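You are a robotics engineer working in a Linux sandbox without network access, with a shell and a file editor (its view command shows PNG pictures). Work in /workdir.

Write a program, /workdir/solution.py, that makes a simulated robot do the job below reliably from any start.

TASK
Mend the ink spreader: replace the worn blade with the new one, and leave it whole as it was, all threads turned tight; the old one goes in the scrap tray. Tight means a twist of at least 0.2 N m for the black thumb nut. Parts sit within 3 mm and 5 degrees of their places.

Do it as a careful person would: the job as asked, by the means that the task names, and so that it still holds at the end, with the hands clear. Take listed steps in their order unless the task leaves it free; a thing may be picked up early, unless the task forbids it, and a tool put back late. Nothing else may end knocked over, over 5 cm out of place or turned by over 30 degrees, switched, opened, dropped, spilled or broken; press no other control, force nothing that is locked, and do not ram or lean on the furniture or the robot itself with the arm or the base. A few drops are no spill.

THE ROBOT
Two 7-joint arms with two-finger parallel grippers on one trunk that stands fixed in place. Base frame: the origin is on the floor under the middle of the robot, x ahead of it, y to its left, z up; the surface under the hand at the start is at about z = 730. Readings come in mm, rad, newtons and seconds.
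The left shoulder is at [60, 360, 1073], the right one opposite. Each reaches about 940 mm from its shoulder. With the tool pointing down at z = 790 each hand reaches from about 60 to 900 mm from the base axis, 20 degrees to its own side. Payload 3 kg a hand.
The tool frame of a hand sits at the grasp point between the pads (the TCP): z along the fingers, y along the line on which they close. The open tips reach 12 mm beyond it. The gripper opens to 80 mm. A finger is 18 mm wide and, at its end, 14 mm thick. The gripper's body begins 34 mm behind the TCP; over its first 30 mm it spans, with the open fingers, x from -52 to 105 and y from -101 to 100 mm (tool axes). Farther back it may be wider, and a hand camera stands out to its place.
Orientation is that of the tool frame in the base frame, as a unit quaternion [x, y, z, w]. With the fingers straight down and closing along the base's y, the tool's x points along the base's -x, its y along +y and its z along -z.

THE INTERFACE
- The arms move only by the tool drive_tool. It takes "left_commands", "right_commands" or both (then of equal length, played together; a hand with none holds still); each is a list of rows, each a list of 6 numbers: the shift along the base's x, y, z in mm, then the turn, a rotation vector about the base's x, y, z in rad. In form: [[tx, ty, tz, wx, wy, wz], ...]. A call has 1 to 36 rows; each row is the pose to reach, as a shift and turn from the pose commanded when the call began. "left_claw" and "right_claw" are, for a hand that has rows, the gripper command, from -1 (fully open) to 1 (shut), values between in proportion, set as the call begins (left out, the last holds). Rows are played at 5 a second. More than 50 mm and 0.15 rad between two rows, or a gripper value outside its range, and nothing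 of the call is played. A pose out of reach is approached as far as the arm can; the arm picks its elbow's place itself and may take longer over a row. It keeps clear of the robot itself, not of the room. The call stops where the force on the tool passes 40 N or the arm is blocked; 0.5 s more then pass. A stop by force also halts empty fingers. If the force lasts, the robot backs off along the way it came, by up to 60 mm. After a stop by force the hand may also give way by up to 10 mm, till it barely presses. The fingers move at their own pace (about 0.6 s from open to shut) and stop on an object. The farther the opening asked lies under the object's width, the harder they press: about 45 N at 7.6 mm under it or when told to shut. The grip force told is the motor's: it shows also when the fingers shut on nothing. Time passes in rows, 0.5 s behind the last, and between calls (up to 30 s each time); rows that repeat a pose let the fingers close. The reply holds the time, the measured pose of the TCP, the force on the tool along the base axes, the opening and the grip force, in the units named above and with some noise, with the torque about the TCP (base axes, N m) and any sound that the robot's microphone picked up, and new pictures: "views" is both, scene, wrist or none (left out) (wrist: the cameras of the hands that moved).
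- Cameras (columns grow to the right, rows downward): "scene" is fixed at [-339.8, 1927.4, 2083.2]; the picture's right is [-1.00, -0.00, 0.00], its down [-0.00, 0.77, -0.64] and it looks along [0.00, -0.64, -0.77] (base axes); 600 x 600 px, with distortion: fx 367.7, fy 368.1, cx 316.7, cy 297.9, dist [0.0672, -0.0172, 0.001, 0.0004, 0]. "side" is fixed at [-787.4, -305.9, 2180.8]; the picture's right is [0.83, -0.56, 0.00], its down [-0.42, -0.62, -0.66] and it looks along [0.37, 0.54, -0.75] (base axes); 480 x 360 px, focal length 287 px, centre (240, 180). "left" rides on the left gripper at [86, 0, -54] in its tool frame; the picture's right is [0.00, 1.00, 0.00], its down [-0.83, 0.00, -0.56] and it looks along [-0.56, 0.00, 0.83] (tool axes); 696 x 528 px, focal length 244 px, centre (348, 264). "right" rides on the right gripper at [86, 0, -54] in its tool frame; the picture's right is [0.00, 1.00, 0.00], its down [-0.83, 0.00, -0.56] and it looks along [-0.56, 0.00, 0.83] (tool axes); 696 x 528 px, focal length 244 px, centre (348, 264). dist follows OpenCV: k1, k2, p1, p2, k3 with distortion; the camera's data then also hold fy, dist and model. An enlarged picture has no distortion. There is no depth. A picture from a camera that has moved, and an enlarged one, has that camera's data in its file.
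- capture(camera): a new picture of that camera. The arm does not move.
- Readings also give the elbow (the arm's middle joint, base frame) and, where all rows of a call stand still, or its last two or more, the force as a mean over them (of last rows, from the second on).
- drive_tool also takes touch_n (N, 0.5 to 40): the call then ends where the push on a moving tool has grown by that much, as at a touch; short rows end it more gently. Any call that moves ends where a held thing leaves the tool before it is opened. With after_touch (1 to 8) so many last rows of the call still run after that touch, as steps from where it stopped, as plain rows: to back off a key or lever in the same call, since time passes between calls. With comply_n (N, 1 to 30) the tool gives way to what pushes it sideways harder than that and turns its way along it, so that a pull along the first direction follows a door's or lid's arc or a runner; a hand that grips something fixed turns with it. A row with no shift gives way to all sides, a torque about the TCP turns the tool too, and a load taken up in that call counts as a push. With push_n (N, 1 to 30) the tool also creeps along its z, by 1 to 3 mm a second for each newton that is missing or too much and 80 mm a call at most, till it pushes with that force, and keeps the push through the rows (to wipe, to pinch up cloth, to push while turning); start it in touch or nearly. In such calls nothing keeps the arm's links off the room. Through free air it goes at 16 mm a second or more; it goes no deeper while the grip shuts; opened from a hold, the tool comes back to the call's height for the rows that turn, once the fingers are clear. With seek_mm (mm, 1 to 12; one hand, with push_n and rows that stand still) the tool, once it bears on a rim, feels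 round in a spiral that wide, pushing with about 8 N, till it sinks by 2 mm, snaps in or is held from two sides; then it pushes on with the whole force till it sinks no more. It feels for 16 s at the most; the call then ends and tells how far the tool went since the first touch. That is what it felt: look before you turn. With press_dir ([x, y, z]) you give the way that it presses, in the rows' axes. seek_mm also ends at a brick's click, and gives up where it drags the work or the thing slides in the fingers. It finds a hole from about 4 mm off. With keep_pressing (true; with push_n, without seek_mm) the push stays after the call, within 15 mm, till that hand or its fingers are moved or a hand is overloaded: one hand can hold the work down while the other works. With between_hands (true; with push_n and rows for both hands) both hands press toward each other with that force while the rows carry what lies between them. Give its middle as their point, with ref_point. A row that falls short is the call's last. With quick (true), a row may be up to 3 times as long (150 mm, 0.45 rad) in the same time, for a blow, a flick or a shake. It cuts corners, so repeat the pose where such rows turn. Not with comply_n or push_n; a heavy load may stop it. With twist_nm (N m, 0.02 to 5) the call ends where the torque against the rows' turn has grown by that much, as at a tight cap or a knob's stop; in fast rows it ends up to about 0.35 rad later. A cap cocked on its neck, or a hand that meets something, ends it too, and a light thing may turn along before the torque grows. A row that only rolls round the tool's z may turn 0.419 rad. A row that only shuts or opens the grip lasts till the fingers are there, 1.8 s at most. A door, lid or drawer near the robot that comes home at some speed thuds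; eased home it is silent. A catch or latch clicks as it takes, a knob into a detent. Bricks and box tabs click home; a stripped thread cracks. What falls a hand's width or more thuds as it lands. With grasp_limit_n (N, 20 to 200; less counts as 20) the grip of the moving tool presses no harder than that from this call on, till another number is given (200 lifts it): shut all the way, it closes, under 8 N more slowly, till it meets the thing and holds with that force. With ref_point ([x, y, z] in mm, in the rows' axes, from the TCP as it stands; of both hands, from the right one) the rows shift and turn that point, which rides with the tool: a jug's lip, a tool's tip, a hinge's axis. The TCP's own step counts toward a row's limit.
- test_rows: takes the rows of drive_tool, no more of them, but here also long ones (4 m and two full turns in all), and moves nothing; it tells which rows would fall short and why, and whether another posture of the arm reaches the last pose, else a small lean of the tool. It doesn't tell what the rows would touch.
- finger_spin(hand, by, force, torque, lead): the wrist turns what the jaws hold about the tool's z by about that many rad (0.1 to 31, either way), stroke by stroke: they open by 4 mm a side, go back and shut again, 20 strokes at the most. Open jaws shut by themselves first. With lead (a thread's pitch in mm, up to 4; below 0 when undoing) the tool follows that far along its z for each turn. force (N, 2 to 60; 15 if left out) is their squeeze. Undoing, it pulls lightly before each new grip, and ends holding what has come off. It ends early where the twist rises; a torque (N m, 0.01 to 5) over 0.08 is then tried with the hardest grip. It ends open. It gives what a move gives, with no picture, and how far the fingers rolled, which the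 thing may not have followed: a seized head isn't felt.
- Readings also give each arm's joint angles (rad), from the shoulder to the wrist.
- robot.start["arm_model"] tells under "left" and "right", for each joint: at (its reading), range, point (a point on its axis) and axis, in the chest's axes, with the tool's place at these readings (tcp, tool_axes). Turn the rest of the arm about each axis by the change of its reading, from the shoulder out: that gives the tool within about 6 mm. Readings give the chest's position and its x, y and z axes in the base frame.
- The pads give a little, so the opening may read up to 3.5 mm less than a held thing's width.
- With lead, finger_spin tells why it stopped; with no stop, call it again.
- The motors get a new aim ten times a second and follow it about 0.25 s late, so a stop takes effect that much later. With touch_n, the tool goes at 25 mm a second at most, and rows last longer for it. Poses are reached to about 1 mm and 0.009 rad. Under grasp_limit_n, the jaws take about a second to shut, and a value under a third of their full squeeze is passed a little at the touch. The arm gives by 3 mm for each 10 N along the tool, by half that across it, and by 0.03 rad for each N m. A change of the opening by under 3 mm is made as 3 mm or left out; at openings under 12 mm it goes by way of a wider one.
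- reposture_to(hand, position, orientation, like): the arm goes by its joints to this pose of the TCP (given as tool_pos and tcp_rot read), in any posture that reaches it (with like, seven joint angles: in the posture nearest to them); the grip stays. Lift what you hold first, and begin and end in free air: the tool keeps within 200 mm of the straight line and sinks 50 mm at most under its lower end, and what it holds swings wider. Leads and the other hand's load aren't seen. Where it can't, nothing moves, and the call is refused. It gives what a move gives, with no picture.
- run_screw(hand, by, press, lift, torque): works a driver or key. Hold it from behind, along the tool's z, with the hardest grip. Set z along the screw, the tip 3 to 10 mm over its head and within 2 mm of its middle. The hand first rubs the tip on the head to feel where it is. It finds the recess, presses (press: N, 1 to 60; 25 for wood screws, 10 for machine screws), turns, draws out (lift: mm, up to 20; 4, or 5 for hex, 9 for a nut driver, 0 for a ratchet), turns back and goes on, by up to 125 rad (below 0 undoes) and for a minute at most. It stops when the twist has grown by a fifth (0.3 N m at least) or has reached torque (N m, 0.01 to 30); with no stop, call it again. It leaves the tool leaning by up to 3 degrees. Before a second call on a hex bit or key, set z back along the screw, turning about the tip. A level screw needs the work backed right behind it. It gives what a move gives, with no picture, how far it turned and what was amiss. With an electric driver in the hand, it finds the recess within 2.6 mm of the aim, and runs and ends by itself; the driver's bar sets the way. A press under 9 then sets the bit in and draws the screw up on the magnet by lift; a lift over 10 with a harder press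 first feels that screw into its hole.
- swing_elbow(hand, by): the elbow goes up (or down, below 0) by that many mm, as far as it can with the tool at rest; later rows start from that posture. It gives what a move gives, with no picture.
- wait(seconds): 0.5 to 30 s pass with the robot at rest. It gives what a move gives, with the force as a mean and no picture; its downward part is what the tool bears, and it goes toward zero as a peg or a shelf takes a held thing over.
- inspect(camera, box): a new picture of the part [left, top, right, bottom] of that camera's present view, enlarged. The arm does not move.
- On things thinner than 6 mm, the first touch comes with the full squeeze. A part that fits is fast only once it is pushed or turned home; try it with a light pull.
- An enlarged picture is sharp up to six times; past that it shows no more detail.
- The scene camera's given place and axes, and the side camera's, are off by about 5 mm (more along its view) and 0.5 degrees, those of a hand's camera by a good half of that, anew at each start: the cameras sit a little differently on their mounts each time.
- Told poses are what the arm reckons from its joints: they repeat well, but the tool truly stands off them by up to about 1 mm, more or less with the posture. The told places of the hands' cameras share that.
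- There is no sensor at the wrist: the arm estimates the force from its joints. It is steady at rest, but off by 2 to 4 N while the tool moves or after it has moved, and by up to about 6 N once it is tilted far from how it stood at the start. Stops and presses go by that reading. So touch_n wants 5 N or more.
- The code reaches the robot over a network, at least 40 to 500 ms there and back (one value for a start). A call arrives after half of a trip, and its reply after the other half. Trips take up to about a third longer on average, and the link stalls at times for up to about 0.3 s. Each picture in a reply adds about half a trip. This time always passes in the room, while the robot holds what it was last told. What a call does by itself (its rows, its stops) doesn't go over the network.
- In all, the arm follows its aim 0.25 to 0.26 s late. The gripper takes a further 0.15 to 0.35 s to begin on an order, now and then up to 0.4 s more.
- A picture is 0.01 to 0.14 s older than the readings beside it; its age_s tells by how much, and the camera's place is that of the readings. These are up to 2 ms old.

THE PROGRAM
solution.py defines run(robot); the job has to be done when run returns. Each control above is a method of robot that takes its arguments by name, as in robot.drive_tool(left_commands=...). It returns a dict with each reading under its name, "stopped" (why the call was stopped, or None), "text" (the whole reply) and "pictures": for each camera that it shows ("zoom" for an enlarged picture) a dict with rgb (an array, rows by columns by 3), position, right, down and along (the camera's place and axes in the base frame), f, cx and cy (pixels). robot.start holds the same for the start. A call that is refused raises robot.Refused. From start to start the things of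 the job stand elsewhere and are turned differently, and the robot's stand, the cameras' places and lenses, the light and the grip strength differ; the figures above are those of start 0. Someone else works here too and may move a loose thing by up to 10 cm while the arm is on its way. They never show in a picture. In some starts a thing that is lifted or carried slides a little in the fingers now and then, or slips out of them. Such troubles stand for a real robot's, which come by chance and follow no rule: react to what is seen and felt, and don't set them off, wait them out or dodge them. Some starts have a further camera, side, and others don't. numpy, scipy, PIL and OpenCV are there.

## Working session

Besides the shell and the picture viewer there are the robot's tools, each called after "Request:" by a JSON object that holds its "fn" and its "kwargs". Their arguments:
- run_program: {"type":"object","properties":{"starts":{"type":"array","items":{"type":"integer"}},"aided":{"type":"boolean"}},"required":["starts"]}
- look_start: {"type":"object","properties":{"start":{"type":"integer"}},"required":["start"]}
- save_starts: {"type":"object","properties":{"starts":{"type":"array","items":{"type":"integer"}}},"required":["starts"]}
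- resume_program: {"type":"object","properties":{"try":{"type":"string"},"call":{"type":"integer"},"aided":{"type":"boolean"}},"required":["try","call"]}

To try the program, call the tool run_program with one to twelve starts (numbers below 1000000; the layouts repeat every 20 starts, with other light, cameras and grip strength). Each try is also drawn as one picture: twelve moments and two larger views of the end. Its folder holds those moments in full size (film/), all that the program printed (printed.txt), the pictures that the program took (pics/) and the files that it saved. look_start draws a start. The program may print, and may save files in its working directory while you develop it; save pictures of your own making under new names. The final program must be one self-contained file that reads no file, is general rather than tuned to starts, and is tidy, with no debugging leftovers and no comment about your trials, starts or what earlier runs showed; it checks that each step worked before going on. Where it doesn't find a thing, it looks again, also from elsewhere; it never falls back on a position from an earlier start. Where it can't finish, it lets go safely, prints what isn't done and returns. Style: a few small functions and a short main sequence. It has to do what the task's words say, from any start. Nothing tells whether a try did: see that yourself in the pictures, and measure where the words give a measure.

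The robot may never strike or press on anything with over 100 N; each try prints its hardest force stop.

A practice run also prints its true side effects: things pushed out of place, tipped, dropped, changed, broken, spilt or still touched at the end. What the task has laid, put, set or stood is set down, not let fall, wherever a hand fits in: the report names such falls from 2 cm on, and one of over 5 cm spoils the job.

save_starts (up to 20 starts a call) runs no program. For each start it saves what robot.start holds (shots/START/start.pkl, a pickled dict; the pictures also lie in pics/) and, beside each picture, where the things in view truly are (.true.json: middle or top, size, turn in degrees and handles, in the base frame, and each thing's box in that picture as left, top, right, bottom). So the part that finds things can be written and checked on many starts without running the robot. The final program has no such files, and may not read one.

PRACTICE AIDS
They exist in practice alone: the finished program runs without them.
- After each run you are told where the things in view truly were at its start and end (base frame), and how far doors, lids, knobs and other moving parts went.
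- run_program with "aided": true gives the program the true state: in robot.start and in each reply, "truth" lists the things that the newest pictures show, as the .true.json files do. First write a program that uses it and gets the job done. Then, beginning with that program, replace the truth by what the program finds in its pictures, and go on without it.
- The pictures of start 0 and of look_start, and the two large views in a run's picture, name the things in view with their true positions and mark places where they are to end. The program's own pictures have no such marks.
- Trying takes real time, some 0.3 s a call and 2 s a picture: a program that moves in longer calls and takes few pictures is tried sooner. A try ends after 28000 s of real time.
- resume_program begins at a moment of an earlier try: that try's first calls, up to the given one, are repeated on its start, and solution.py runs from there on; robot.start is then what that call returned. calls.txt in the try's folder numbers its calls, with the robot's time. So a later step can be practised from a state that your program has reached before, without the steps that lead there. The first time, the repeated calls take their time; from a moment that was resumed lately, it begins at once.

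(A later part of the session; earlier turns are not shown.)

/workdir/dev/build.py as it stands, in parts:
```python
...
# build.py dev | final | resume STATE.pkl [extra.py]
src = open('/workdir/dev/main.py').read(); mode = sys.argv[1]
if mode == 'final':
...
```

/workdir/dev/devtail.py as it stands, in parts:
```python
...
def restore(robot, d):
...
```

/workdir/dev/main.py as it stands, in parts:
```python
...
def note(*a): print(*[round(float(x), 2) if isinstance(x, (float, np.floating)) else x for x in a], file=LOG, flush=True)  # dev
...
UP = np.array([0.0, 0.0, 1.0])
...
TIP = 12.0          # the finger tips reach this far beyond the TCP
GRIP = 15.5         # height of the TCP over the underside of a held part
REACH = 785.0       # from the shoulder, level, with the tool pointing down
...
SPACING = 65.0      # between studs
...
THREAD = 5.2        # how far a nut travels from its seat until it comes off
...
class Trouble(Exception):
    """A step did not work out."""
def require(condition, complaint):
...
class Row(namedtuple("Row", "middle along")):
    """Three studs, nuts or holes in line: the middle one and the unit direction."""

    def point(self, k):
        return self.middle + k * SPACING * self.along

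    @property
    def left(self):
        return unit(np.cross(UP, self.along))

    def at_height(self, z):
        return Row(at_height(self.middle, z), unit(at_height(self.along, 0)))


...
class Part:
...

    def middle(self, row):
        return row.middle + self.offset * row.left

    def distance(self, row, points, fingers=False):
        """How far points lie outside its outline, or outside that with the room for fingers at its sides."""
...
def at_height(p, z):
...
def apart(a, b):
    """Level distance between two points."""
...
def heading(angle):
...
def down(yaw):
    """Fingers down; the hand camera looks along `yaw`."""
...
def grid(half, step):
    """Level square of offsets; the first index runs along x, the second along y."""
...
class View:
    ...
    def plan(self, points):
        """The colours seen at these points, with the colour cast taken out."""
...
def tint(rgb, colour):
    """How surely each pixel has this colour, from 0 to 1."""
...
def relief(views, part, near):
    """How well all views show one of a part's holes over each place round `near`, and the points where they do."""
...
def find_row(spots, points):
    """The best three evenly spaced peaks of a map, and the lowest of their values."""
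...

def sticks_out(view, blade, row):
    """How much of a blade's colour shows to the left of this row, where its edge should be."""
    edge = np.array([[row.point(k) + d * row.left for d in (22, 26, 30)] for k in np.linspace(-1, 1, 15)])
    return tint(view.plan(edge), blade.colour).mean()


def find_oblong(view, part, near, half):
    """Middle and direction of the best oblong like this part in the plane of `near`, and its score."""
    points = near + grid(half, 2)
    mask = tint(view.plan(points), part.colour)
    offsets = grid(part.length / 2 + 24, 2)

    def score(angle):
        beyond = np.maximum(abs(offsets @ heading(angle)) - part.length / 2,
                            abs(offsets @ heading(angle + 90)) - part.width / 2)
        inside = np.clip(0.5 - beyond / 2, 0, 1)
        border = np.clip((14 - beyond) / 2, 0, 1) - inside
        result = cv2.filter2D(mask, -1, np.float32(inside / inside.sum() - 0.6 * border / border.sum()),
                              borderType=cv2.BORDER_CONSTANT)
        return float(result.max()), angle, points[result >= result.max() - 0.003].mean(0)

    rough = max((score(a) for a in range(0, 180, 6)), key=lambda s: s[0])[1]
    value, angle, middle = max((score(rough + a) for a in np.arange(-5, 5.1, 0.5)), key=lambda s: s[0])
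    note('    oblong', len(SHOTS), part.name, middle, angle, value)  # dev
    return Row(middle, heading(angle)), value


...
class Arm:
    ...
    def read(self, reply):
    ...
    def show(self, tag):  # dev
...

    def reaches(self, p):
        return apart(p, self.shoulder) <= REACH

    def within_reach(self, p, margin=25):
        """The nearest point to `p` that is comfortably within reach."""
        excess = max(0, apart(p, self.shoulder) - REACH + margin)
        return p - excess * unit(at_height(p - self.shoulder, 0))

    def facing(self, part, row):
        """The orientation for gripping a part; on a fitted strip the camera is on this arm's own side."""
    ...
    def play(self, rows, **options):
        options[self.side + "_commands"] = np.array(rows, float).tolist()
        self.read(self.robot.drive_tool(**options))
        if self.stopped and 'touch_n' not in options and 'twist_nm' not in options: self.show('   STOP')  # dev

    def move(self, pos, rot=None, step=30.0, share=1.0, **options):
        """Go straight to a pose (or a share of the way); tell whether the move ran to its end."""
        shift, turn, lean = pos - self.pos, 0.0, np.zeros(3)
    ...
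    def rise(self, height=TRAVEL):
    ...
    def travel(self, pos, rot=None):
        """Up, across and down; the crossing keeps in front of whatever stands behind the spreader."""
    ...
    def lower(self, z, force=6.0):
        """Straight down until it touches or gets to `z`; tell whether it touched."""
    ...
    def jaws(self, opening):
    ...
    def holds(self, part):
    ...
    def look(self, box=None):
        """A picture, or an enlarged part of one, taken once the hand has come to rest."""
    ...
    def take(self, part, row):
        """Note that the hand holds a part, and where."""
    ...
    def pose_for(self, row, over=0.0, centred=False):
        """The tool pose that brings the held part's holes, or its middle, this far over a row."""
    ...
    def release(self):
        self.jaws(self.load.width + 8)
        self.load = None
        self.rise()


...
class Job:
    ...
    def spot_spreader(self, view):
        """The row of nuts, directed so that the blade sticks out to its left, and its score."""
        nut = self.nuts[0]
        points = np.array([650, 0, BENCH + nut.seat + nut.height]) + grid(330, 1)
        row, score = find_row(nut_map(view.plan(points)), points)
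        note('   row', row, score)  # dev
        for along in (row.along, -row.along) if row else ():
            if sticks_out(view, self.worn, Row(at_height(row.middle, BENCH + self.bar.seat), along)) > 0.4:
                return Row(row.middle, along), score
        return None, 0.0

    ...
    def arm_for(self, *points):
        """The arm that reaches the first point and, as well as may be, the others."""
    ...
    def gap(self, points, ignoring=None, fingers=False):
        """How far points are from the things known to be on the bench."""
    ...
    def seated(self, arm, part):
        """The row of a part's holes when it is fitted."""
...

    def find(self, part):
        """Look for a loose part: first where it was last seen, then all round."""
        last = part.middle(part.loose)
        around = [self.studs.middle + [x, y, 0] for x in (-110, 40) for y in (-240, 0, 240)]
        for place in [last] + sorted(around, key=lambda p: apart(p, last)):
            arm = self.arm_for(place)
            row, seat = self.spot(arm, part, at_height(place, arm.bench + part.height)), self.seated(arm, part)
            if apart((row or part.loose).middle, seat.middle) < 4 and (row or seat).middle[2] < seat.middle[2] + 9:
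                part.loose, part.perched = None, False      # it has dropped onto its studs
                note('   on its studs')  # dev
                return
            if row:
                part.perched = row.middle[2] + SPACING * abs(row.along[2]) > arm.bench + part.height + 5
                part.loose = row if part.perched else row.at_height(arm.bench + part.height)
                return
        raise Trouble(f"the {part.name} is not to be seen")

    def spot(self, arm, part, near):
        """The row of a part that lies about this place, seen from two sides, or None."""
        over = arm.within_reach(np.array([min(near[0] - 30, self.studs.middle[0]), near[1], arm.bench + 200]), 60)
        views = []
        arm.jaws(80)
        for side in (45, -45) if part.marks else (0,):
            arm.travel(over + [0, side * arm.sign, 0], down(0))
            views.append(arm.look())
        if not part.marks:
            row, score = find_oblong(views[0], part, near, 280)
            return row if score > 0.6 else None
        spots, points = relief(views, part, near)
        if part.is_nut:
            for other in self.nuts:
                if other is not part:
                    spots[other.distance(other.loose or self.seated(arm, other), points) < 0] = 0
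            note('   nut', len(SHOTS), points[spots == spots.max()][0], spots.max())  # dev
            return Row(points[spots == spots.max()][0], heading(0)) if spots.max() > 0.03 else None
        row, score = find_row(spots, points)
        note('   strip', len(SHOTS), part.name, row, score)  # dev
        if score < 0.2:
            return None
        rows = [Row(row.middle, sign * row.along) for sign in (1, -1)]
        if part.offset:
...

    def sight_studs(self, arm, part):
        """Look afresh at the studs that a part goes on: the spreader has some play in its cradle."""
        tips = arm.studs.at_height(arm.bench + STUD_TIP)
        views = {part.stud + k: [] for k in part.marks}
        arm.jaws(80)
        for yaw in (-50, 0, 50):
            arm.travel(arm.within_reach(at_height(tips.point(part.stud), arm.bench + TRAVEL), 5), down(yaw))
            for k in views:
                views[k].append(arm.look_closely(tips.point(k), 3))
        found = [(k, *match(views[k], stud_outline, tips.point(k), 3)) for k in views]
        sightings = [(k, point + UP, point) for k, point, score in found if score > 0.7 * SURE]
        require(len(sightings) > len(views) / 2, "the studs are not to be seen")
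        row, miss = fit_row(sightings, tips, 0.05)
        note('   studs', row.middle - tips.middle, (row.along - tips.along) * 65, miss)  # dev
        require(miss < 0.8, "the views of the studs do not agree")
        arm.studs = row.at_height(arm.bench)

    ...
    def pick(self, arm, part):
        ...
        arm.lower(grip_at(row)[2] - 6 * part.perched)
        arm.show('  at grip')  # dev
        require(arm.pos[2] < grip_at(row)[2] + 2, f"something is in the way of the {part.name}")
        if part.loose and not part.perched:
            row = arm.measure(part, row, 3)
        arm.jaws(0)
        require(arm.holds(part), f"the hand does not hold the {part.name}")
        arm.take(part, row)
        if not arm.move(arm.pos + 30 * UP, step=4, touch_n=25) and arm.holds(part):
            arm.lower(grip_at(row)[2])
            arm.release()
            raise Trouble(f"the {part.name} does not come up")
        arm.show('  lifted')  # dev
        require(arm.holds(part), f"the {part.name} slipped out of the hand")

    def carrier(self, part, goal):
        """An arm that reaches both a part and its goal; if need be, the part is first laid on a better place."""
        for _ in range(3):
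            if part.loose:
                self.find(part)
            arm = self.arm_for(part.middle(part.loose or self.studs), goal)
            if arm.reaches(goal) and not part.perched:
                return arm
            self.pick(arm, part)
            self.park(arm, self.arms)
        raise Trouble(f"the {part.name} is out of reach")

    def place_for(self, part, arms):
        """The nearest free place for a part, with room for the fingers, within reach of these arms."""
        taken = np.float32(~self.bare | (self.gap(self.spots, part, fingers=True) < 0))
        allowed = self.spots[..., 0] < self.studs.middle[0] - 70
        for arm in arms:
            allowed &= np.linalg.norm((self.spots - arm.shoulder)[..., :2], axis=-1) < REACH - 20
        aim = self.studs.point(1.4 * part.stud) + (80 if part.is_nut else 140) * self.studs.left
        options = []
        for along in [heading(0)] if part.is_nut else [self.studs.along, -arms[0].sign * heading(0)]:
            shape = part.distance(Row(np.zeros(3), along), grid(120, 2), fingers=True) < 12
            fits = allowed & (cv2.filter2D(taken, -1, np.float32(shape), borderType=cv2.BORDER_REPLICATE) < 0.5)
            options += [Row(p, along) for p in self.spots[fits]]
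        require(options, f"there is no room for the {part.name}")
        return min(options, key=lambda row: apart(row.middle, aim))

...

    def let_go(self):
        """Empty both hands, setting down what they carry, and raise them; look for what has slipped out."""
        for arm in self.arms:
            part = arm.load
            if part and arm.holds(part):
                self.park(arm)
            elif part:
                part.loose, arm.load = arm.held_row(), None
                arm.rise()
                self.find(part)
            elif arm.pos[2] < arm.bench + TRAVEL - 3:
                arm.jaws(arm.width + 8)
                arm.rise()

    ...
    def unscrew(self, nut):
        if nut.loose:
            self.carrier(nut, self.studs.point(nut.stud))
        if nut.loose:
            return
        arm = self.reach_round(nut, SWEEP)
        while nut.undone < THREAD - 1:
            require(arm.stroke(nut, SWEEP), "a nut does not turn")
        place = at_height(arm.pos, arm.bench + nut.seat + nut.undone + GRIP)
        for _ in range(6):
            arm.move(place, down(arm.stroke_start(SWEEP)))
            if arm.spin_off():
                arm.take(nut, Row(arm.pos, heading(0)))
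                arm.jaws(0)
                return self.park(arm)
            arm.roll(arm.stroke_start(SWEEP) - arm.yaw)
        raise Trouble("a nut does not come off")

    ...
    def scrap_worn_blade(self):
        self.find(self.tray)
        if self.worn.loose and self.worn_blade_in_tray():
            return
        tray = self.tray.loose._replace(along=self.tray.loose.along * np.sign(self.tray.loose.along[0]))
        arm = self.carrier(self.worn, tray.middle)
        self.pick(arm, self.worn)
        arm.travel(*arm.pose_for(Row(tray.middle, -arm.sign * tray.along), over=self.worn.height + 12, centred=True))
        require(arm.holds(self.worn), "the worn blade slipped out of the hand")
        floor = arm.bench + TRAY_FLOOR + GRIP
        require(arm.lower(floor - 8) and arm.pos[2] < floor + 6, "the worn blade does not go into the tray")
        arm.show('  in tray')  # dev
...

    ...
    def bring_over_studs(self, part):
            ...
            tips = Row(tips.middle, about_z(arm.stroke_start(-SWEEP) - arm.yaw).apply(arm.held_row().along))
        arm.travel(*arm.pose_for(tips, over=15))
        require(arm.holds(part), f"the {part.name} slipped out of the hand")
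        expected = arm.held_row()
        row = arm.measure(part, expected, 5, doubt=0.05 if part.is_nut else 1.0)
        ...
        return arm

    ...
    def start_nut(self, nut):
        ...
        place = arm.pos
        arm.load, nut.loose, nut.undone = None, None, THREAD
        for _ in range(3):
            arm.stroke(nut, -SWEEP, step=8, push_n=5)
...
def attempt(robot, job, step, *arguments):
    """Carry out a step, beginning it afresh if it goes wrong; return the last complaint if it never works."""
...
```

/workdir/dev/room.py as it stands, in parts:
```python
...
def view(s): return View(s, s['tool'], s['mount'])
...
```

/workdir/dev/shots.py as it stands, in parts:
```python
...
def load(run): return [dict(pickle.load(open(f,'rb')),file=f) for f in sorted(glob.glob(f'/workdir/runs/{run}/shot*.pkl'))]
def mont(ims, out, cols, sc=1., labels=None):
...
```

```bash
cd /workdir && for s in 60 62 65 67; do echo "## $s"; grep -n "^DROP\|^TROUBLE\|   strip\|   nut [0-9]\|on its studs\|^=====\|measure \(clamp\|worn\|new\)\|parked\|at grip" runs/026_start$s/log.txt | sed 's/Row(middle=array//; s/along=array//; s/stopped in row.*hand): //; s/ Tz.*\]//' | cut -c1-150 | awk '/DROP/{p=1} p' | head -26; done
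```

```text
## 60
110:DROP 62 thumb nut 1 hand [-79.  91.  30.] [([-80.0, 90.0, 6.0], -2.0, 0), ([-1.0, 0.0, 49.0], -90.0, 0), ([-79.0, -85.0, 6.0], -4.0, 0)]
111:TROUBLE the thumb nut slipped out of the hand
112:   nut 65 [653.9 181.1 742.1] 0.21
113:   nut 67 [651.9 181.1 744.1] 0.25
114:===== 5 taking nut 2 off calls 203
130:  parked l t 479.3 [652.1  93.4 746.2] yaw 0.3 w 26.5 41.8 F [ 3.6  0.5 -0.2] TOUCH 
131:===== 6 taking the clamp bar off calls 262
133:  at grip l t 492.9 [731.2  90.2 779.3] yaw -90.0 w 36.5 0.1 F [ 1.8 -1.  -0.1]  
135:DROP 68 clamp bar 0 hand [-139.    0.   88.] [([-127.0, 0.0, 4.0], -90.0, 0)]
137:TROUBLE a move was stopped
138:   strip 71 clamp bar ([603.19,  89.47, 741.9 ]), ([ 0.02, -1.  , -0.02])) 0.95
139:   strip 73 clamp bar ([605.19,  90.47, 737.9 ]), ([ 0.  , -1.  ,  0.02])) 0.91
143:   measure clamp bar [-1.03  0.25 -0.06] [-0.35 -0.    0.02] 0.25
145:  at grip l t 547.1 [603.7  66.8 746.1] yaw -89.7 w 35.5 0.0 F [ 2.3 -1.1  0.3]  
149:   measure clamp bar [-0.09  0.15 -0.05] [-0.18 -0.    0.02] 0.16
151:DROP 79 clamp bar 0 hand [-140.    0.   23.] [([-140.0, 24.0, 4.0], -90.0, 0)]
152:TROUBLE the clamp bar slipped out of the hand
153:   strip 82 clamp bar ([ 699.24, -280.15,  736.7 ]), ([-1.,  0.,  0.])) 0.34
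154:   strip 84 clamp bar ([ 739.24, -284.15,  736.7 ]), ([-1.,  0.,  0.])) 0.34
158:TROUBLE the clamp bar is not where it should be
159:   strip 90 clamp bar ([ 703.24, -285.15,  736.7 ]), ([-1.,  0.,  0.])) 0.34
163:TROUBLE the clamp bar is not where it should be
164:   strip 96 clamp bar ([ 681.24, -285.15,  736.7 ]), ([-1.,  0.,  0.])) 0.32
168:TROUBLE the clamp bar is not where it should be
## 62
132:DROP 63 clamp bar 0 hand [-84.   0.  89.] [([-50.0, -0.0, 10.0], -89.0, 90)]
134:TROUBLE a move was stopped
135:   strip 66 clamp bar ([623.77, -60.08, 762.7 ]), ([-0.04, -0.95,  0.3 ])) 0.37
136:   strip 68 clamp bar ([627.77, -60.08, 742.7 ]), ([-0.02,  1.  ,  0.  ])) 0.5
140:TROUBLE the clamp bar is not where it should be
141:   strip 74 clamp bar ([629.77, -59.58, 754.7 ]), ([ 0.  ,  0.97, -0.26])) 0.37
145:TROUBLE the clamp bar is not where it should be
146:   strip 80 clamp bar ([632.77, -60.58, 749.7 ]), ([ 0.06, -0.99,  0.16])) 0.47
150:TROUBLE the clamp bar is not where it should be
151:   strip 86 clamp bar ([625.77, -65.08, 768.7 ]), ([ 0.33,  0.82, -0.46])) 0.35
155:TROUBLE the clamp bar is not where it should be
## 65
## 67
132:DROP 63 clamp bar 0 hand [-141.    0.   88.] [([-140.0, -0.0, 5.0], -90.0, 0)]
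134:TROUBLE a move was stopped
135:   strip 66 clamp bar ([539.64,  40.04, 741.1 ]), ([ 0.02,  1.  , -0.02])) 1.22
136:   strip 68 clamp bar ([540.14,  40.04, 740.1 ]), ([0.01, 1.  , 0.  ])) 1.18
140:TROUBLE the clamp bar is not where it should be
141:   strip 74 clamp bar ([539.14, -55.96, 741.1 ]), ([ 0.  , -1.  , -0.02])) 1.25
145:   measure clamp bar [0.15 0.33 0.01] [ 0.28 -0.   -0.02] 0.09
147:  at grip l t 589.5 [539.2 -55.7 745.4] yaw -90.4 w 36.6 0.2 F [ 0.2  1.4 -1. ]  
151:   measure clamp bar [-0.05  0.21  0.02] [-0.03  0.   -0.02] 0.07
153:DROP 80 clamp bar 0 hand [-142.  -96.   73.] [([-142.0, -95.0, 5.0], -90.0, 0)]
155:TROUBLE a move was stopped
156:   strip 83 clamp bar ([539.44, -56.02, 739.3 ]), ([0.01, 1.  , 0.02])) 1.15
157:   strip 85 clamp bar ([539.94, -55.52, 738.3 ]), ([0.01, 1.  , 0.  ])) 1.1
161:   measure clamp bar [-1.5  -0.27  0.  ] [-0.17  0.   -0.01] 0.03
163:  at grip l t 669.3 [538.4 -56.3 745.6] yaw -90.3 w 36.0 0.0 F [ 0.1  1.2 -1.9]  
167:   measure clamp bar [ 0.13  0.12 -0.01] [-0.04  0.    0.01] 0.08
169:  parked l t 687.8 [540.4  39.7 745.6] yaw -90.4 w 21.8 49.1 F [-0.3  1.6 -0.7] TOUCH 
170:===== 7 putting the worn blade in the scrap tray calls 360
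173:  at grip l t 719.0 [667.9  39.3 769.9] yaw -89.6 w 64.0 0.0 F [-1.3  1.6  0.3]  
177:===== 8 fitting the new blade calls 389
178:   strip 96 new blade ([ 587.14, -182.93,  738.3 ]), ([ 0.99, -0.1 , -0.02])) 0.98
186:   measure new blade [-0.88 -0.2   0.04] [0.07 0.67 0.05] 0.21
188:  at grip r t 807.5 [ 585.  -196.   745.8] yaw 173.6 w 64.0 0.1 F [ 1.6  0.7 -1.1]  
192:   measure new blade [-0.08  0.06  0.05] [-0.   -0.03  0.06] 0.21
197:   measure new blade [ 0.1  -0.11  0.23] [0.2 0.  0.1] 0.02
203:===== 9 fitting the clamp bar calls 459
```

```bash
cd /workdir && for s in 65 67 61 64 63 66; do echo "## $s"; grep -a -n "^DROP\|^TROUBLE\|   strip\|   nut [0-9]\|on its studs\|measure \(clamp\|worn\|new\)" runs/026_start$s/log.txt | sed 's/Row(middle=array//; s/along=array//; s/stopped in row.*hand): //; s/ Tz.*\]//' | cut -c1-150 | grep -a -A2 "DROP" | grep -v "^--"| head -22; done; cd dev; python3 - <<'E'
import shots, cv2, numpy as np
ims=[];lab=[]
for run,idx in (('60',[80,81]),('62',[65,66]),('65',None),('67',None),('61',None),('64',None)):
    S={int(s['file'][-7:-4]):s for s in shots.load('026_start'+run)}
    if idx is None:
        idx=[i for i in S if S[i]['tag']=='look'][-2:] 
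    for i in idx: ims.append(S[i]['rgb']); lab.append(f'{run}:{i}')
shots.mont(ims,'/tmp/m.png',4,0.62,lab)
E
```

```text
## 65
## 67
132:DROP 63 clamp bar 0 hand [-141.    0.   88.] [([-140.0, -0.0, 5.0], -90.0, 0)]
134:TROUBLE a move was stopped
135:   strip 66 clamp bar ([539.64,  40.04, 741.1 ]), ([ 0.02,  1.  , -0.02])) 1.22
153:DROP 80 clamp bar 0 hand [-142.  -96.   73.] [([-142.0, -95.0, 5.0], -90.0, 0)]
155:TROUBLE a move was stopped
156:   strip 83 clamp bar ([539.44, -56.02, 739.3 ]), ([0.01, 1.  , 0.02])) 1.15
220:DROP 131 clamp bar 0 hand [-28.  -0.  88.] [([-51.0, -0.0, 5.0], -87.0, 0)]
222:TROUBLE a move was stopped
223:   strip 134 clamp bar ([629.9 ,  40.06, 738.1 ]), ([-0.05,  1.  ,  0.  ])) 1.07
## 61
157:DROP 83 new blade 0 hand [-103. -183.   74.] [([-103.0, -183.0, 4.0], -79.0, 0)]
159:TROUBLE a move was stopped
160:   strip 86 new blade ([ 642.51, -240.9 ,  737.3 ]), ([-0.18,  0.98,  0.  ])) 1.07
177:DROP 103 new blade 0 hand [-14.   0.  88.] [([-96.0, -28.0, 19.0], -83.0, 180)]
179:TROUBLE a move was stopped
180:   strip 106 new blade ([622.08, -89.41, 752.3 ]), ([-0.11,  0.99, -0.02])) 1.18
212:DROP 132 new blade 0 hand [-13.   1.  61.] [([-14.0, 1.0, 28.0], 90.0, 180)]
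215:TROUBLE the new blade does not go down on the studs
216:   strip 135 new blade ([731.58, -58.79, 760.3 ]), ([ 0.01, -1.  , -0.02])) 0.33
263:DROP 179 clamp bar 0 hand [-28.   6.  88.] [([-56.0, 10.0, 5.0], -97.0, 0)]
265:TROUBLE a move was stopped
266:   strip 182 clamp bar ([674.84, -49.13, 742.3 ]), ([-0.14, -0.99,  0.03])) 0.85
## 64
93:DROP 61 thumb nut -1 hand [  1. -65.  88.] [([0.0, 65.0, 50.0], -90.0, 0), ([0.0, 0.0, 50.0], -90.0, 0), ([1.0, -65.0, 56.0], 31.0, 0)]
95:TROUBLE a move was stopped
96:   nut 64 [682.6  25.2 791.3] 0.23
126:DROP 69 thumb nut -1 hand [-79. -92.  23.] [([0.0, 65.0, 50.0], -90.0, 0), ([0.0, 0.0, 50.0], -90.0, 0), ([-80.0, -92.0, 8.0], 92.0, 0)]
127:TROUBLE the thumb nut can't be set down
128:TROUBLE the thumb nut can't be set down
## 63
93:DROP 61 thumb nut -1 hand [-73. -91.  52.] [([-1.0, 65.0, 50.0], -90.0, 0), ([-1.0, -0.0, 50.0], -90.0, 0), ([-77.0, -91.0, 7.0], -93.0, 0)]
95:TROUBLE a move was stopped
96:   nut 64 [ 504.7 -150.5  745.3] 0.24
136:DROP 68 clamp bar 0 hand [-128.  157.   41.] [([-128.0, 158.0, 5.0], 180.0, 0)]
138:TROUBLE a move was stopped
139:   strip 71 clamp bar ([453.43,  98.15, 738.7 ]), ([ 1.  , -0.01, -0.02])) 1.36
152:DROP 79 clamp bar 0 hand [-128.  158.   74.] [([-127.0, 158.0, 5.0], -180.0, 0)]
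154:TROUBLE a move was stopped
155:   strip 82 clamp bar ([454.59,  98.11, 736.7 ]), ([1.  , 0.  , 0.02])) 1.26
174:DROP 91 worn blade 0 hand [-49. 165.  87.] [([-46.0, 153.0, 29.0], -37.0, 0)]
176:TROUBLE a move was stopped
177:   strip 94 worn blade ([542.66, 103.8 , 761.7 ]), ([ 0.79, -0.61,  0.02])) 0.91
223:DROP 129 new blade 0 hand [-45. -36.  88.] [([-33.0, -25.0, 40.0], -141.0, 22)]
225:TROUBLE a move was stopped
226:   strip 132 new blade ([554.11, -94.78, 776.1 ]), ([-0.73, -0.61, -0.32])) 0.51
## 66
132:DROP 63 clamp bar 0 hand [-140.    1.   40.] [([-140.0, 2.0, 5.0], -90.0, 0)]
134:TROUBLE a move was stopped
135:   strip 66 clamp bar ([591.17,  40.6 , 736.7 ]), ([ 0.01, -1.  , -0.02])) 0.93
217:DROP 124 thumb nut -1 hand [-23. -73.  88.] [([-80.0, 91.0, 7.0], -4.0, 0), ([-80.0, -0.0, 7.0], -4.0, 0), ([-25.0, -74.0, 40.0], -9.0, 0)]
219:TROUBLE a move was stopped
220:   nut 127 [706.77 -33.54 777.1 ] 0.26
```

View /tmp/m.png

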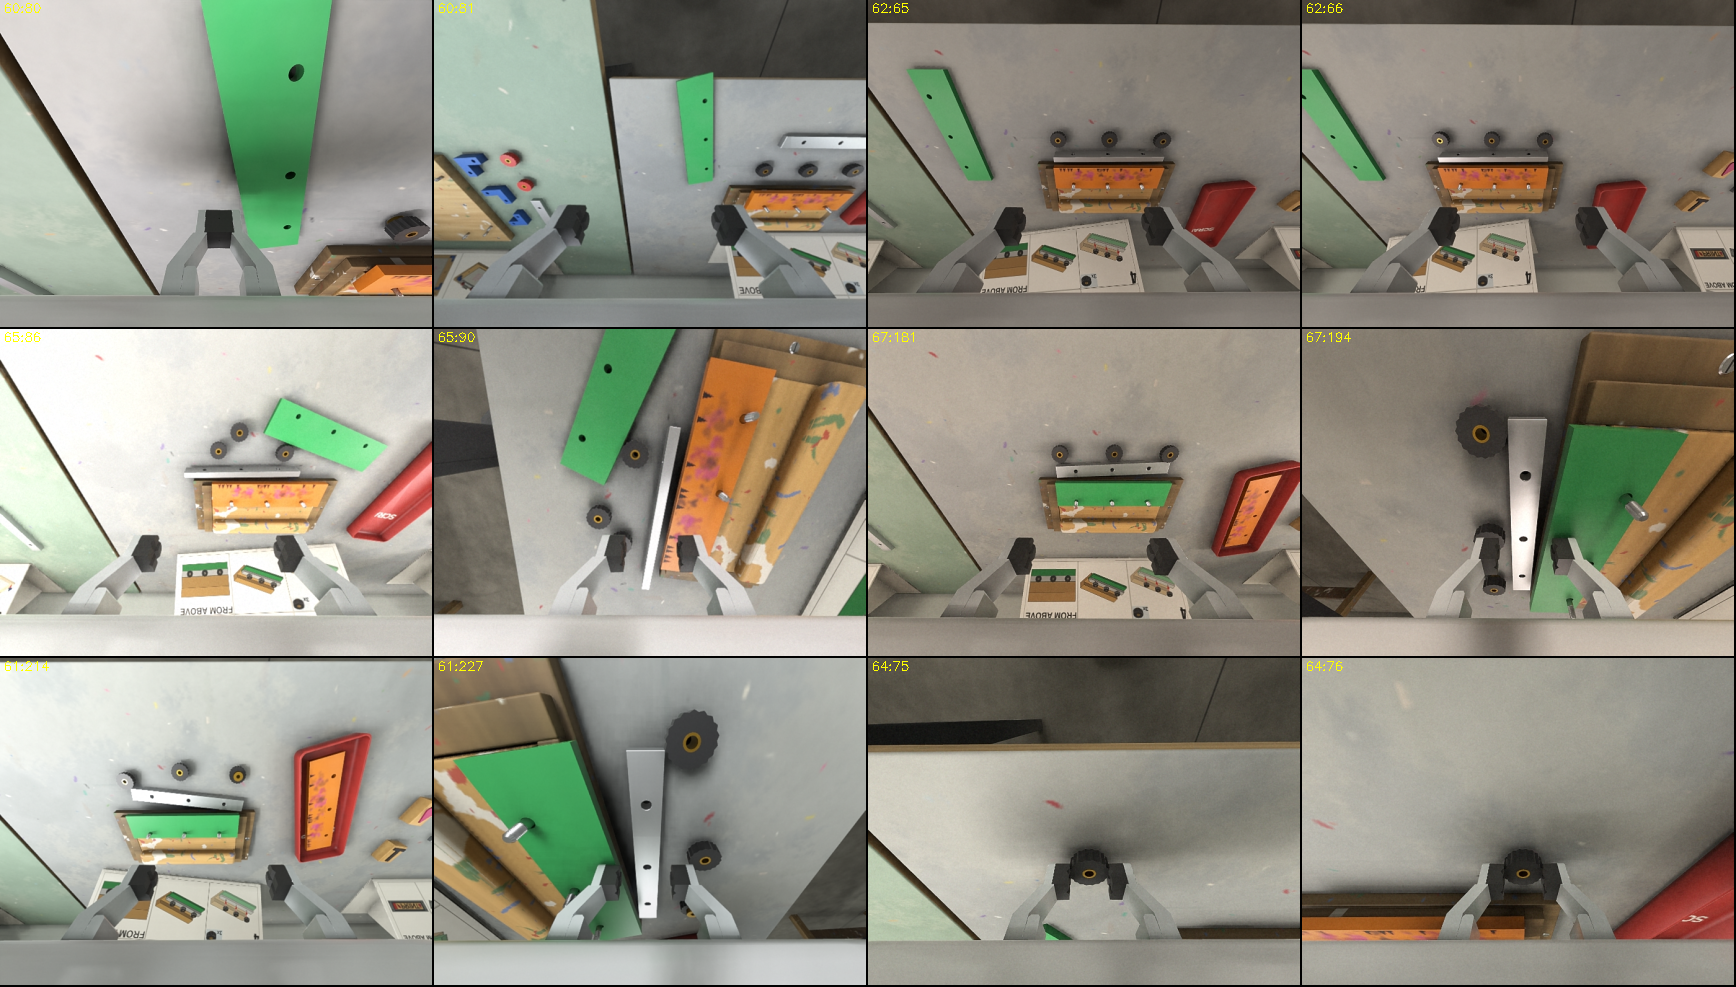

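```bash
cd /workdir && grep -a -A9 "===== 6" runs/026_start65/log.txt | cut -c1-210; grep -a -A32 "^DROP 61" runs/026_start64/log.txt | cut -c1-200 | sed 's/ Tz.*q \[[^]]*\]//'; grep -a -c DROP runs/026_start*/log.txt; sed -n 255,272p runs/026_start65/calls.txt
```

```text
===== 6 taking the clamp bar off calls 245
    settle 7 [ 0.15 -0.35  0.4 ] [ 0.08 -0.08 -0.09]
  at grip l t 464.2 [731.8  91.8 777.9] yaw -89.8 w 35.6 0.1 F [-0.7  0.3 -0.7] Tz 0.12 q [ 0.2  0.2  1.4 -1. ]  
  lifted l t 467.7 [732.3  91.2 808.5] yaw -90.3 w 21.8 35.4 F [-0.1 -0.7 -2.1] Tz 0.07 q [ 0.2  0.3  1.4 -1.1]  
   STOP l t 470.3 [611.7  14.9 819.1] yaw -89.7 w 0.0 26.9 F [-0.9  0.  -1.1] Tz 0.11 q [ 0.3  0.3  1.8 -0.8] stopped in row 5 (left hand): the held thing left the tool 
TROUBLE a move was stopped
   strip 66 clamp bar Row(middle=array([678.58,  44.25, 739.1 ]), along=array([ 0.  , -1.  ,  0.02])) 0.36
   strip 68 clamp bar Row(middle=array([681.08,  29.75, 769.1 ]), along=array([-0.23,  0.88,  0.41])) 0.34
    match 69 hole_outline [696.16 -27.55 742.39] [ 7.3  -0.05] 0.41 
    match 70 hole_outline [681.08  29.75 769.1 ] [ 6.07 -0.12] 0.3 
DROP 61 thumb nut -1 hand [  1. -65.  88.] [([0.0, 65.0, 50.0], -90.0, 0), ([0.0, 0.0, 50.0], -90.0, 0), ([1.0, -65.0, 56.0], 31.0, 0)]
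   STOP l t 208.2 [681.6  25.2 818.3] yaw 35.6 w 0.0 30.9 F [ 0.5 -1.6 -0.1] the held thing left the tool 
TROUBLE a move was stopped
   nut 64 [682.6  25.2 791.3] 0.23
   on its studs
    match 65 ring_outline [681.06  24.86 792.75] [ 0.4  -0.37] 0.83 
   measure thumb nut [ 0.4  -0.37  0.  ] [0. 0. 0.] 0.0
    settle 4 [0.14 0.11 0.1 ] [-0.1  -0.05 -0.03]
  spin l t 256.2 [681.2  24.8 793.9] yaw 33.4 w 42.6 0.2 F [ 0.2 -2.  -0.2]  ['fingers rolled: -2.793', 'strokes: 3']
  spin l t 278.4 [680.6  24.4 793.9] yaw 34.3 w 41.7 0.1 F [ 0.7 -1.  -1.6]  ['fingers rolled: -2.793', 'strokes: 3']
  spin l t 300.9 [681.3  24.9 792.9] yaw 33.6 w 41.7 0.0 F [ 0.7 -1.1  0.1]  ['fingers rolled: -2.793', 'strokes: 3']
  spin l t 322.8 [680.8  24.4 793.5] yaw 34.1 w 41.7 0.1 F [ 1.1 -1.5 -1.5]  ['fingers rolled: -2.793', 'strokes: 3']
  spin l t 344.8 [680.4  24.4 793.7] yaw 33.5 w 41.7 0.0 F [-1.  -1.3 -1.3]  ['fingers rolled: -2.793', 'strokes: 3']
  spin l t 367.4 [682.4  25.8 793.5] yaw 33.5 w 41.7 0.0 F [ 1.7 -1.5 -1.5]  ['fingers rolled: -2.793', 'strokes: 3']
TROUBLE a nut does not come off
    match 67 ring_outline [681.06  24.86 792.75] [-0.06 -0.43] 0.83 
   measure thumb nut [-0.06 -0.43  0.  ] [0. 0. 0.] 0.0
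    settle 7 [ 0.2  -0.23 -0.1 ] [ 0.1   0.05 -0.13]
  spin l t 409.0 [681.8  25.1 793.3] yaw 33.1 w 41.7 0.0 F [ 1.2 -2.5 -0.3]  ['fingers rolled: -2.793', 'strokes: 3']
  spin l t 431.0 [682.5  25.8 792.6] yaw 32.9 w 41.7 0.2 F [ 0.9 -0.7 -0.7]  ['fingers rolled: -2.793', 'strokes: 3']
  spin l t 453.3 [682.6  25.9 793.9] yaw 33.7 w 41.7 0.0 F [ 1.  -1.7 -0.7]  ['fingers rolled: -2.793', 'strokes: 3']
  spin l t 475.3 [681.1  24.7 793.9] yaw 34.1 w 41.7 0.0 F [ 1.1 -2.3 -0.8]  ['fingers rolled: -2.793', 'strokes: 3']
  spin l t 497.5 [682.9  25.7 794.3] yaw 33.5 w 41.7 0.1 F [ 1.1 -0.2 -1.1]  ['fingers rolled: -2.793', 'strokes: 3']
  spin l t 519.8 [681.3  25.1 793.4] yaw 33.8 w 41.7 0.1 F [ 0. -1. -1.]  ['fingers rolled: -2.793', 'strokes: 3']
TROUBLE a nut does not come off
    match 69 ring_outline [681.06  24.86 792.75] [-0.07 -0.2 ] 0.83 
   measure thumb nut [-0.07 -0.2   0.  ] [0. 0. 0.] 0.0
    settle 0 [0.01 0.24 0.  ] [ 0.15 -0.05 -0.13]
  spin l t 554.0 [681.7  24.4 792.6] yaw 33.4 w 41.7 0.1 F [ 1.4 -1.4 -1.8]  ['fingers rolled: -2.793', 'strokes: 3']
  spin l t 576.0 [681.   24.5 793.3] yaw 34.0 w 41.7 0.0 F [ 0.8 -1.1  0. ]  ['fingers rolled: -2.793', 'strokes: 3']
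  spin l t 598.4 [679.4  23.7 793.6] yaw 33.7 w 41.7 0.1 F [ 0.8 -0.8 -0.9]  ['fingers rolled: -2.793', 'strokes: 3']
  spin l t 615.3 [681.5  25.  793.1] yaw -57.6 w 26.7 45.8 F [ 1.1 -1.1 -0.4] the force on the tool passed its limit at 40 N (the readings are from after the stop) ['st
  spin l t 625.7 [681.6  25.2 798. ] yaw 34.8 w 27.0 19.9 F [ 0.5 -0.9 -0.8] it has come off its thread and is still held ['stops so far: 1, the hardest at 40 N', 'fin
runs/026_start60/log.txt:3
runs/026_start61/log.txt:4
runs/026_start62/log.txt:1
runs/026_start63/log.txt:5
runs/026_start64/log.txt:2
runs/026_start65/log.txt:0
runs/026_start66/log.txt:2
runs/026_start67/log.txt:3
255 459.1 s drive_tool
256 460.1 s drive_tool
257 464.2 s drive_tool
258 465.4 s drive_tool
259 467.7 s drive_tool
260 468.7 s drive_tool
261 470.3 s drive_tool
262 471.4 s wait
263 471.4 s capture
264 473.0 s drive_tool
265 476.2 s drive_tool
266 477.2 s wait
267 477.2 s capture
268 478.9 s drive_tool
269 479.9 s wait
270 479.9 s capture
271 484.1 s drive_tool
272 485.9 s drive_tool
```

```bash
cd /workdir && cat > dev/ed.py <<'E'
class Ed:
    def __init__(s, f='/workdir/dev/main.py'): s.f=f; s.s=open(f).read()
    def rep(s,a,b):
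        assert s.s.count(a)==1,(a,s.s.count(a)); s.s=s.s.replace(a,b)
    def between(s,a,b,new):
        assert s.s.count(a)==1,(a,s.s.count(a)); i=s.s.index(a); j=s.s.index(b,i); s.s=s.s[:i]+new+s.s[j:]
    def save(s): compile(s.s,'m','exec'); open(s.f,'w').write(s.s)
E
cd dev && python3 - <<'E'
from ed import Ed
e=Ed()
e.between('def sticks_out(','def find_oblong(','''def shows(view, strip, row):
    """How much of a strip's colour shows along a bar with this row, or along the free edge of such a blade."""
    line = [[row.point(k) + (2 * strip.offset + d) * row.left for d in (-4, 0, 4)] for k in np.linspace(-1, 1, 15)]
    return tint(view.plan(np.array(line)), strip.colour).mean()


''')
e.rep('if sticks_out(view, self.worn,','if shows(view, self.worn,')
e.rep('''self.show('   STOP')  # dev
''','''self.show('   STOP')  # dev
        if self.load and not self.holds(self.load):
            raise Trouble(f"the {self.load.name} slipped out of the hand")
''')
e.rep('''        self.jaws(self.load.width + 8)
        self.load = None
''','''        part, self.load = self.load, None
        self.jaws(part.width + 8)
''')
e.between('    def find(self, part):','    def sight_studs(','''    def find(self, part):
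        """Look for a loose part: first where it was last seen, then all round."""
        last = part.middle(part.loose)
        around = [self.studs.middle + [x, y, 0] for x in (-110, 40) for y in (-240, 0, 240)]
        for place in [last] + sorted(around, key=lambda p: apart(p, last)):
            arm = self.arm_for(place)
            row = self.spot(arm, part, place)
            if part.is_strip and (self.is_wedged(part, row) if row else place is last):
                self.rake(place)
                row = self.spot(self.arm_for(place), part, place)
            if row:
                seat = self.seated(arm, part).middle
                fitted = apart(row.middle, seat) < 4 and row.middle[2] < seat[2] + 9 and part.undone < THREAD
                part.perched = not fitted and row.middle[2] + SPACING * abs(row.along[2]) > arm.bench + part.height + 6
                part.loose = None if fitted else row
                note('   found', 'fitted' * bool(fitted), 'perched' * bool(part.perched))  # dev
                return
        raise Trouble(f"the {part.name} is not to be seen")

    def spot(self, arm, part, place):
        """The row of a part that lies about this place, at whatever height, or None."""
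        over = arm.within_reach(np.array([min(place[0] - 30, self.studs.middle[0]), place[1], arm.bench + 200]), 60)
        near, views = at_height(place, arm.bench + part.height), []
        arm.jaws(80)
        for side in (50, -50) if part.marks else (0,):
            arm.travel(over + [0, side * arm.sign, 0], down(0))
            views.append(arm.look())
        if not part.marks:
            row, score = find_oblong(views[0], part, near, 280)
            return row if score > 0.6 else None
        spots, points = relief(views, part, near)
        if part.is_nut:
            for other in self.nuts:
                if other is not part:
                    spots[other.distance(other.loose or self.seated(arm, other), points) < 0] = 0
            note('   nut', len(SHOTS), points[spots == spots.max()][0], spots.max())  # dev
            return Row(points[spots == spots.max()][0], heading(0)) if spots.max() > 0.05 else None
        row, score = find_row(spots, points)
        note('   strip', len(SHOTS), part.name, row, score, [shows(view, part, self.seated(arm, part)) for view in views])  # dev
        if score < 0.55:
            seat = self.seated(arm, part)
            return seat if min(shows(view, part, seat) for view in views) > 0.5 else None
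        return max((Row(row.middle, sign * row.along) for sign in (1, -1)),
                   key=lambda r: shows(views[0], part, r) if part.offset else r.along @ part.loose.along)

    def is_wedged(self, strip, row):
        """Whether a strip lies so close along the front of the cradle that no finger fits in between."""
        x, y, z = [self.studs.along, self.studs.left, UP] @ (strip.middle(row) - self.studs.middle)
        parallel = abs(row.along @ self.studs.along) > 0.9
        return parallel and abs(x) < 130 and 35 < y < 62 + strip.width / 2 and z < 32

    def rake(self, place):
        """Feel in front of the cradle and draw away what lies there; a bar that stands on edge topples."""
        k = np.clip((place - self.studs.middle) @ self.studs.along / SPACING, -1.5, 1.5)
        arm = self.arm_for(self.studs.point(k))
        arm.jaws(0)
        arm.travel(arm.studs.point(k) + 51 * arm.studs.left + (TIP + 45) * UP, down(0))
        if arm.lower(arm.bench + TIP + 4):
            arm.show('  rake')  # dev
            arm.move(arm.pos + 40 * arm.studs.left, step=3, push_n=6)
        arm.show('  raked')  # dev
        arm.rise()

''')
e.rep('''    def middle(self, row):
''','''    @property
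    def is_strip(self):
        return len(self.marks) > 1

    def middle(self, row):
''')
e.rep('''4, touch_n=25) and arm.holds(part):''','''4, touch_n=25):''')
e.rep('''        arm.show('  lifted')  # dev
        require(arm.holds(part), f"the {part.name} slipped out of the hand")
''','''        arm.show('  lifted')  # dev
''')
e.rep('''        require(arm.holds(self.worn), "the worn blade slipped out of the hand")
''','')
e.rep('''        arm.travel(*arm.pose_for(tips, over=15))
        require(arm.holds(part), f"the {part.name} slipped out of the hand")
''','''        arm.travel(*arm.pose_for(tips, over=15))
''')
e.between('    def place_for(self, part, arms):','    def let_go(self):','''    def place_for(self, part, arm, goal):
        """The nearest free place for a part, with room for the fingers; if possible, the goal's arm reaches it too."""
        taken = np.float32(~self.bare | (self.gap(self.spots, part, fingers=True) < 0))
        allowed = (self.spots[..., 0] < self.studs.middle[0] - 70) & arm.reaches(self.spots, margin=20)
        aim = self.studs.point(1.4 * part.stud) + (88 if part is self.bar else 150) * self.studs.left
        options = []
        for along in [heading(0)] if part.is_nut else [self.studs.along, -arm.sign * heading(0)]:
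            shape = part.distance(Row(np.zeros(3), along), grid(120, 2), fingers=True) < 12
            fits = allowed & (cv2.filter2D(taken, -1, np.float32(shape), borderType=cv2.BORDER_REPLICATE) < 0.5)
            options += [Row(p, along) for p in self.spots[fits]]
        require(options, f"there is no room for the {part.name}")
        user = arm if goal is None or arm.reaches(goal) else self.arms[arm is self.arms[0]]
        return min(options, key=lambda row: (not user.reaches(row.middle, margin=20), apart(row.middle, aim)))

    def park(self, arm, goal=None):
        """Set the part in the hand down on a free place; if it touches down early, try another."""
        part = arm.load
        for slack in (6, 13, 25):
            place = self.place_for(part, arm, goal).at_height(arm.bench + part.height)
            arm.travel(at_height(part.middle(place), arm.bench + GRIP + 25), arm.facing(part, place))
            if arm.lower(arm.bench + GRIP - 7) and (part.perched or arm.pos[2] < arm.bench + GRIP + slack):
                arm.show('  parked')  # dev
                part.loose, part.perched = place, False
                return arm.release()
            self.bare &= part.distance(place, self.spots) > 0
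        raise Trouble(f"the {part.name} can't be set down")

''')
e.rep('''            self.park(arm, self.arms)
''','''            self.park(arm, goal)
''')
e.between('    def reaches(self, p):','    def within_reach','''    def reaches(self, points, margin=0):
        return np.linalg.norm((points - self.shoulder)[..., :2], axis=-1) <= REACH - margin

''')
e.rep('''                arm.take(nut, Row(arm.pos, heading(0)))
                arm.jaws(0)
''','''                nut.undone = THREAD
                arm.take(nut, Row(arm.pos, heading(0)))
                arm.jaws(0)
''')
e.rep('''        arm.load, nut.loose, nut.undone = None, None, THREAD
''','''        arm.load = nut.loose = None
''')
e.save()
E
cd .. && cat > dev/x_rake.py <<'E'

def _run(robot):
    job = restore(robot, STATE); r = robot.wait(seconds=0.5)
    for a in job.arms: a.read(r)
    arm = min(job.arms, key=lambda a: a.pos[2])
    job.bar.loose = Row(arm.pos, job.studs.along)
    arm.rise()
    print(attempt(robot, job, job.lift_bar))
E
python3 dev/build.py resume runs/026_start62/state06.pkl dev/x_rake.py; grep -n "capture\|wait" runs/026_start62/calls.txt | sed -n '/^2[4-6]/p' | head -20;  grep -a -A3 "^DROP" runs/026_start62/log.txt | cut -c1-120
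```

```text
resume at call 235
1052 lines
25:25 40.9 s wait
26:26 41.0 s capture
251:251 487.3 s capture
252:252 488.4 s wait
253:253 488.5 s capture
256:256 494.4 s wait
257:257 494.5 s capture
259:259 497.1 s wait
260:260 497.3 s capture
263:263 504.1 s wait
264:264 504.2 s capture
266:266 507.0 s wait
267:267 507.1 s capture
DROP 63 clamp bar 0 hand [-84.   0.  89.] [([-50.0, -0.0, 10.0], -89.0, 90)]
   STOP r t 487.0 [597.9 -59.7 819.2] yaw 89.8 w 0.0 32.6 F [ 1.1 -0.3  0.2] Tz -0.03 q [ 0.   0.5  1.9 -0.8] the held t
TROUBLE a move was stopped
   strip 66 clamp bar Row(middle=array([623.77, -60.08, 762.7 ]), along=array([-0.04, -0.95,  0.3 ])) 0.37
```

Request:
{"fn": "resume_program", "kwargs": {"try": "runs/026_start62", "call": 251}}

```text
start 62: the program ran to its end; ended at 1036 s after 338 calls; force stops 0; side effects: none; picture: runs/027_start62/film.png
truly, at the start (base frame, mm): new blade middle [594.0, -324.0, 734.0], turned 180.0 degrees; long clamp bar middle [681.0, -60.0, 768.0], turned -90.0 degrees; black thumb nut middle [681.0, 5.0, 780.0], turned -90.0 degrees; black thumb nut middle [681.0, -60.0, 780.0], turned -90.0 degrees; black thumb nut middle [681.0, -125.0, 780.0], turned -90.0 degrees; worn blade middle [668.0, -60.0, 758.0], turned -90.0 degrees; blade scrap top [822.0, 223.0, 734.0], turned -82.0 degrees; squeegee handle middle [715.0, -60.0, 760.0], turned -90.0 degrees; drop block middle [650.0, 390.0, 742.0], turned -100.0 degrees; red lock middle [545.0, 440.0, 740.0], turned -75.0 degrees; red thumb nut middle [580.0, -635.0, 737.0], turned -90.0 degrees; scrap tray middle [822.0, 223.0, 742.0], turned -82.0 degrees; red thumb nut middle [645.0, -635.0, 737.0], turned -90.0 degrees
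truly, at the end (base frame, mm): new blade middle [594.0, -324.0, 734.0], turned 180.0 degrees; long clamp bar middle [592.0, -59.0, 741.0], turned -89.0 degrees; black thumb nut middle [573.0, 34.0, 737.0], turned -12.0 degrees; black thumb nut middle [574.0, -59.0, 737.0], turned -103.0 degrees; black thumb nut middle [575.0, -149.0, 737.0], turned -103.0 degrees; worn blade middle [668.0, -59.0, 758.0], turned -90.0 degrees; blade scrap top [822.0, 223.0, 734.0], turned -82.0 degrees; squeegee handle middle [715.0, -59.0, 760.0], turned -90.0 degrees; squeegee leaflet middle [970.0, -170.0, 863.0], turned -77.0 degrees; red lock middle [545.0, 440.0, 740.0], turned -75.0 degrees; letter r block middle [545.0, 550.0, 742.0], turned -165.0 degrees; drop block middle [650.0, 390.0, 742.0], turned -100.0 degrees; letter n block middle [540.0, 670.0, 742.0], turned -82.0 degrees; red thumb nut middle [645.0, -635.0, 737.0], turned -90.0 degrees; red thumb nut middle [580.0, -635.0, 737.0], turned -90.0 degrees; short clamp bar middle [780.0, -635.0, 735.0], turned 1.0 degrees
retry: lift_bar the clamp bar is not to be seen
retry: lift_bar the clamp bar is not to be seen
retry: lift_bar the clamp bar is not to be seen
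retry: lift_bar the clamp bar is not to be seen
retry: lift_bar the clamp bar is not to be seen
the clamp bar is not to be seen
```

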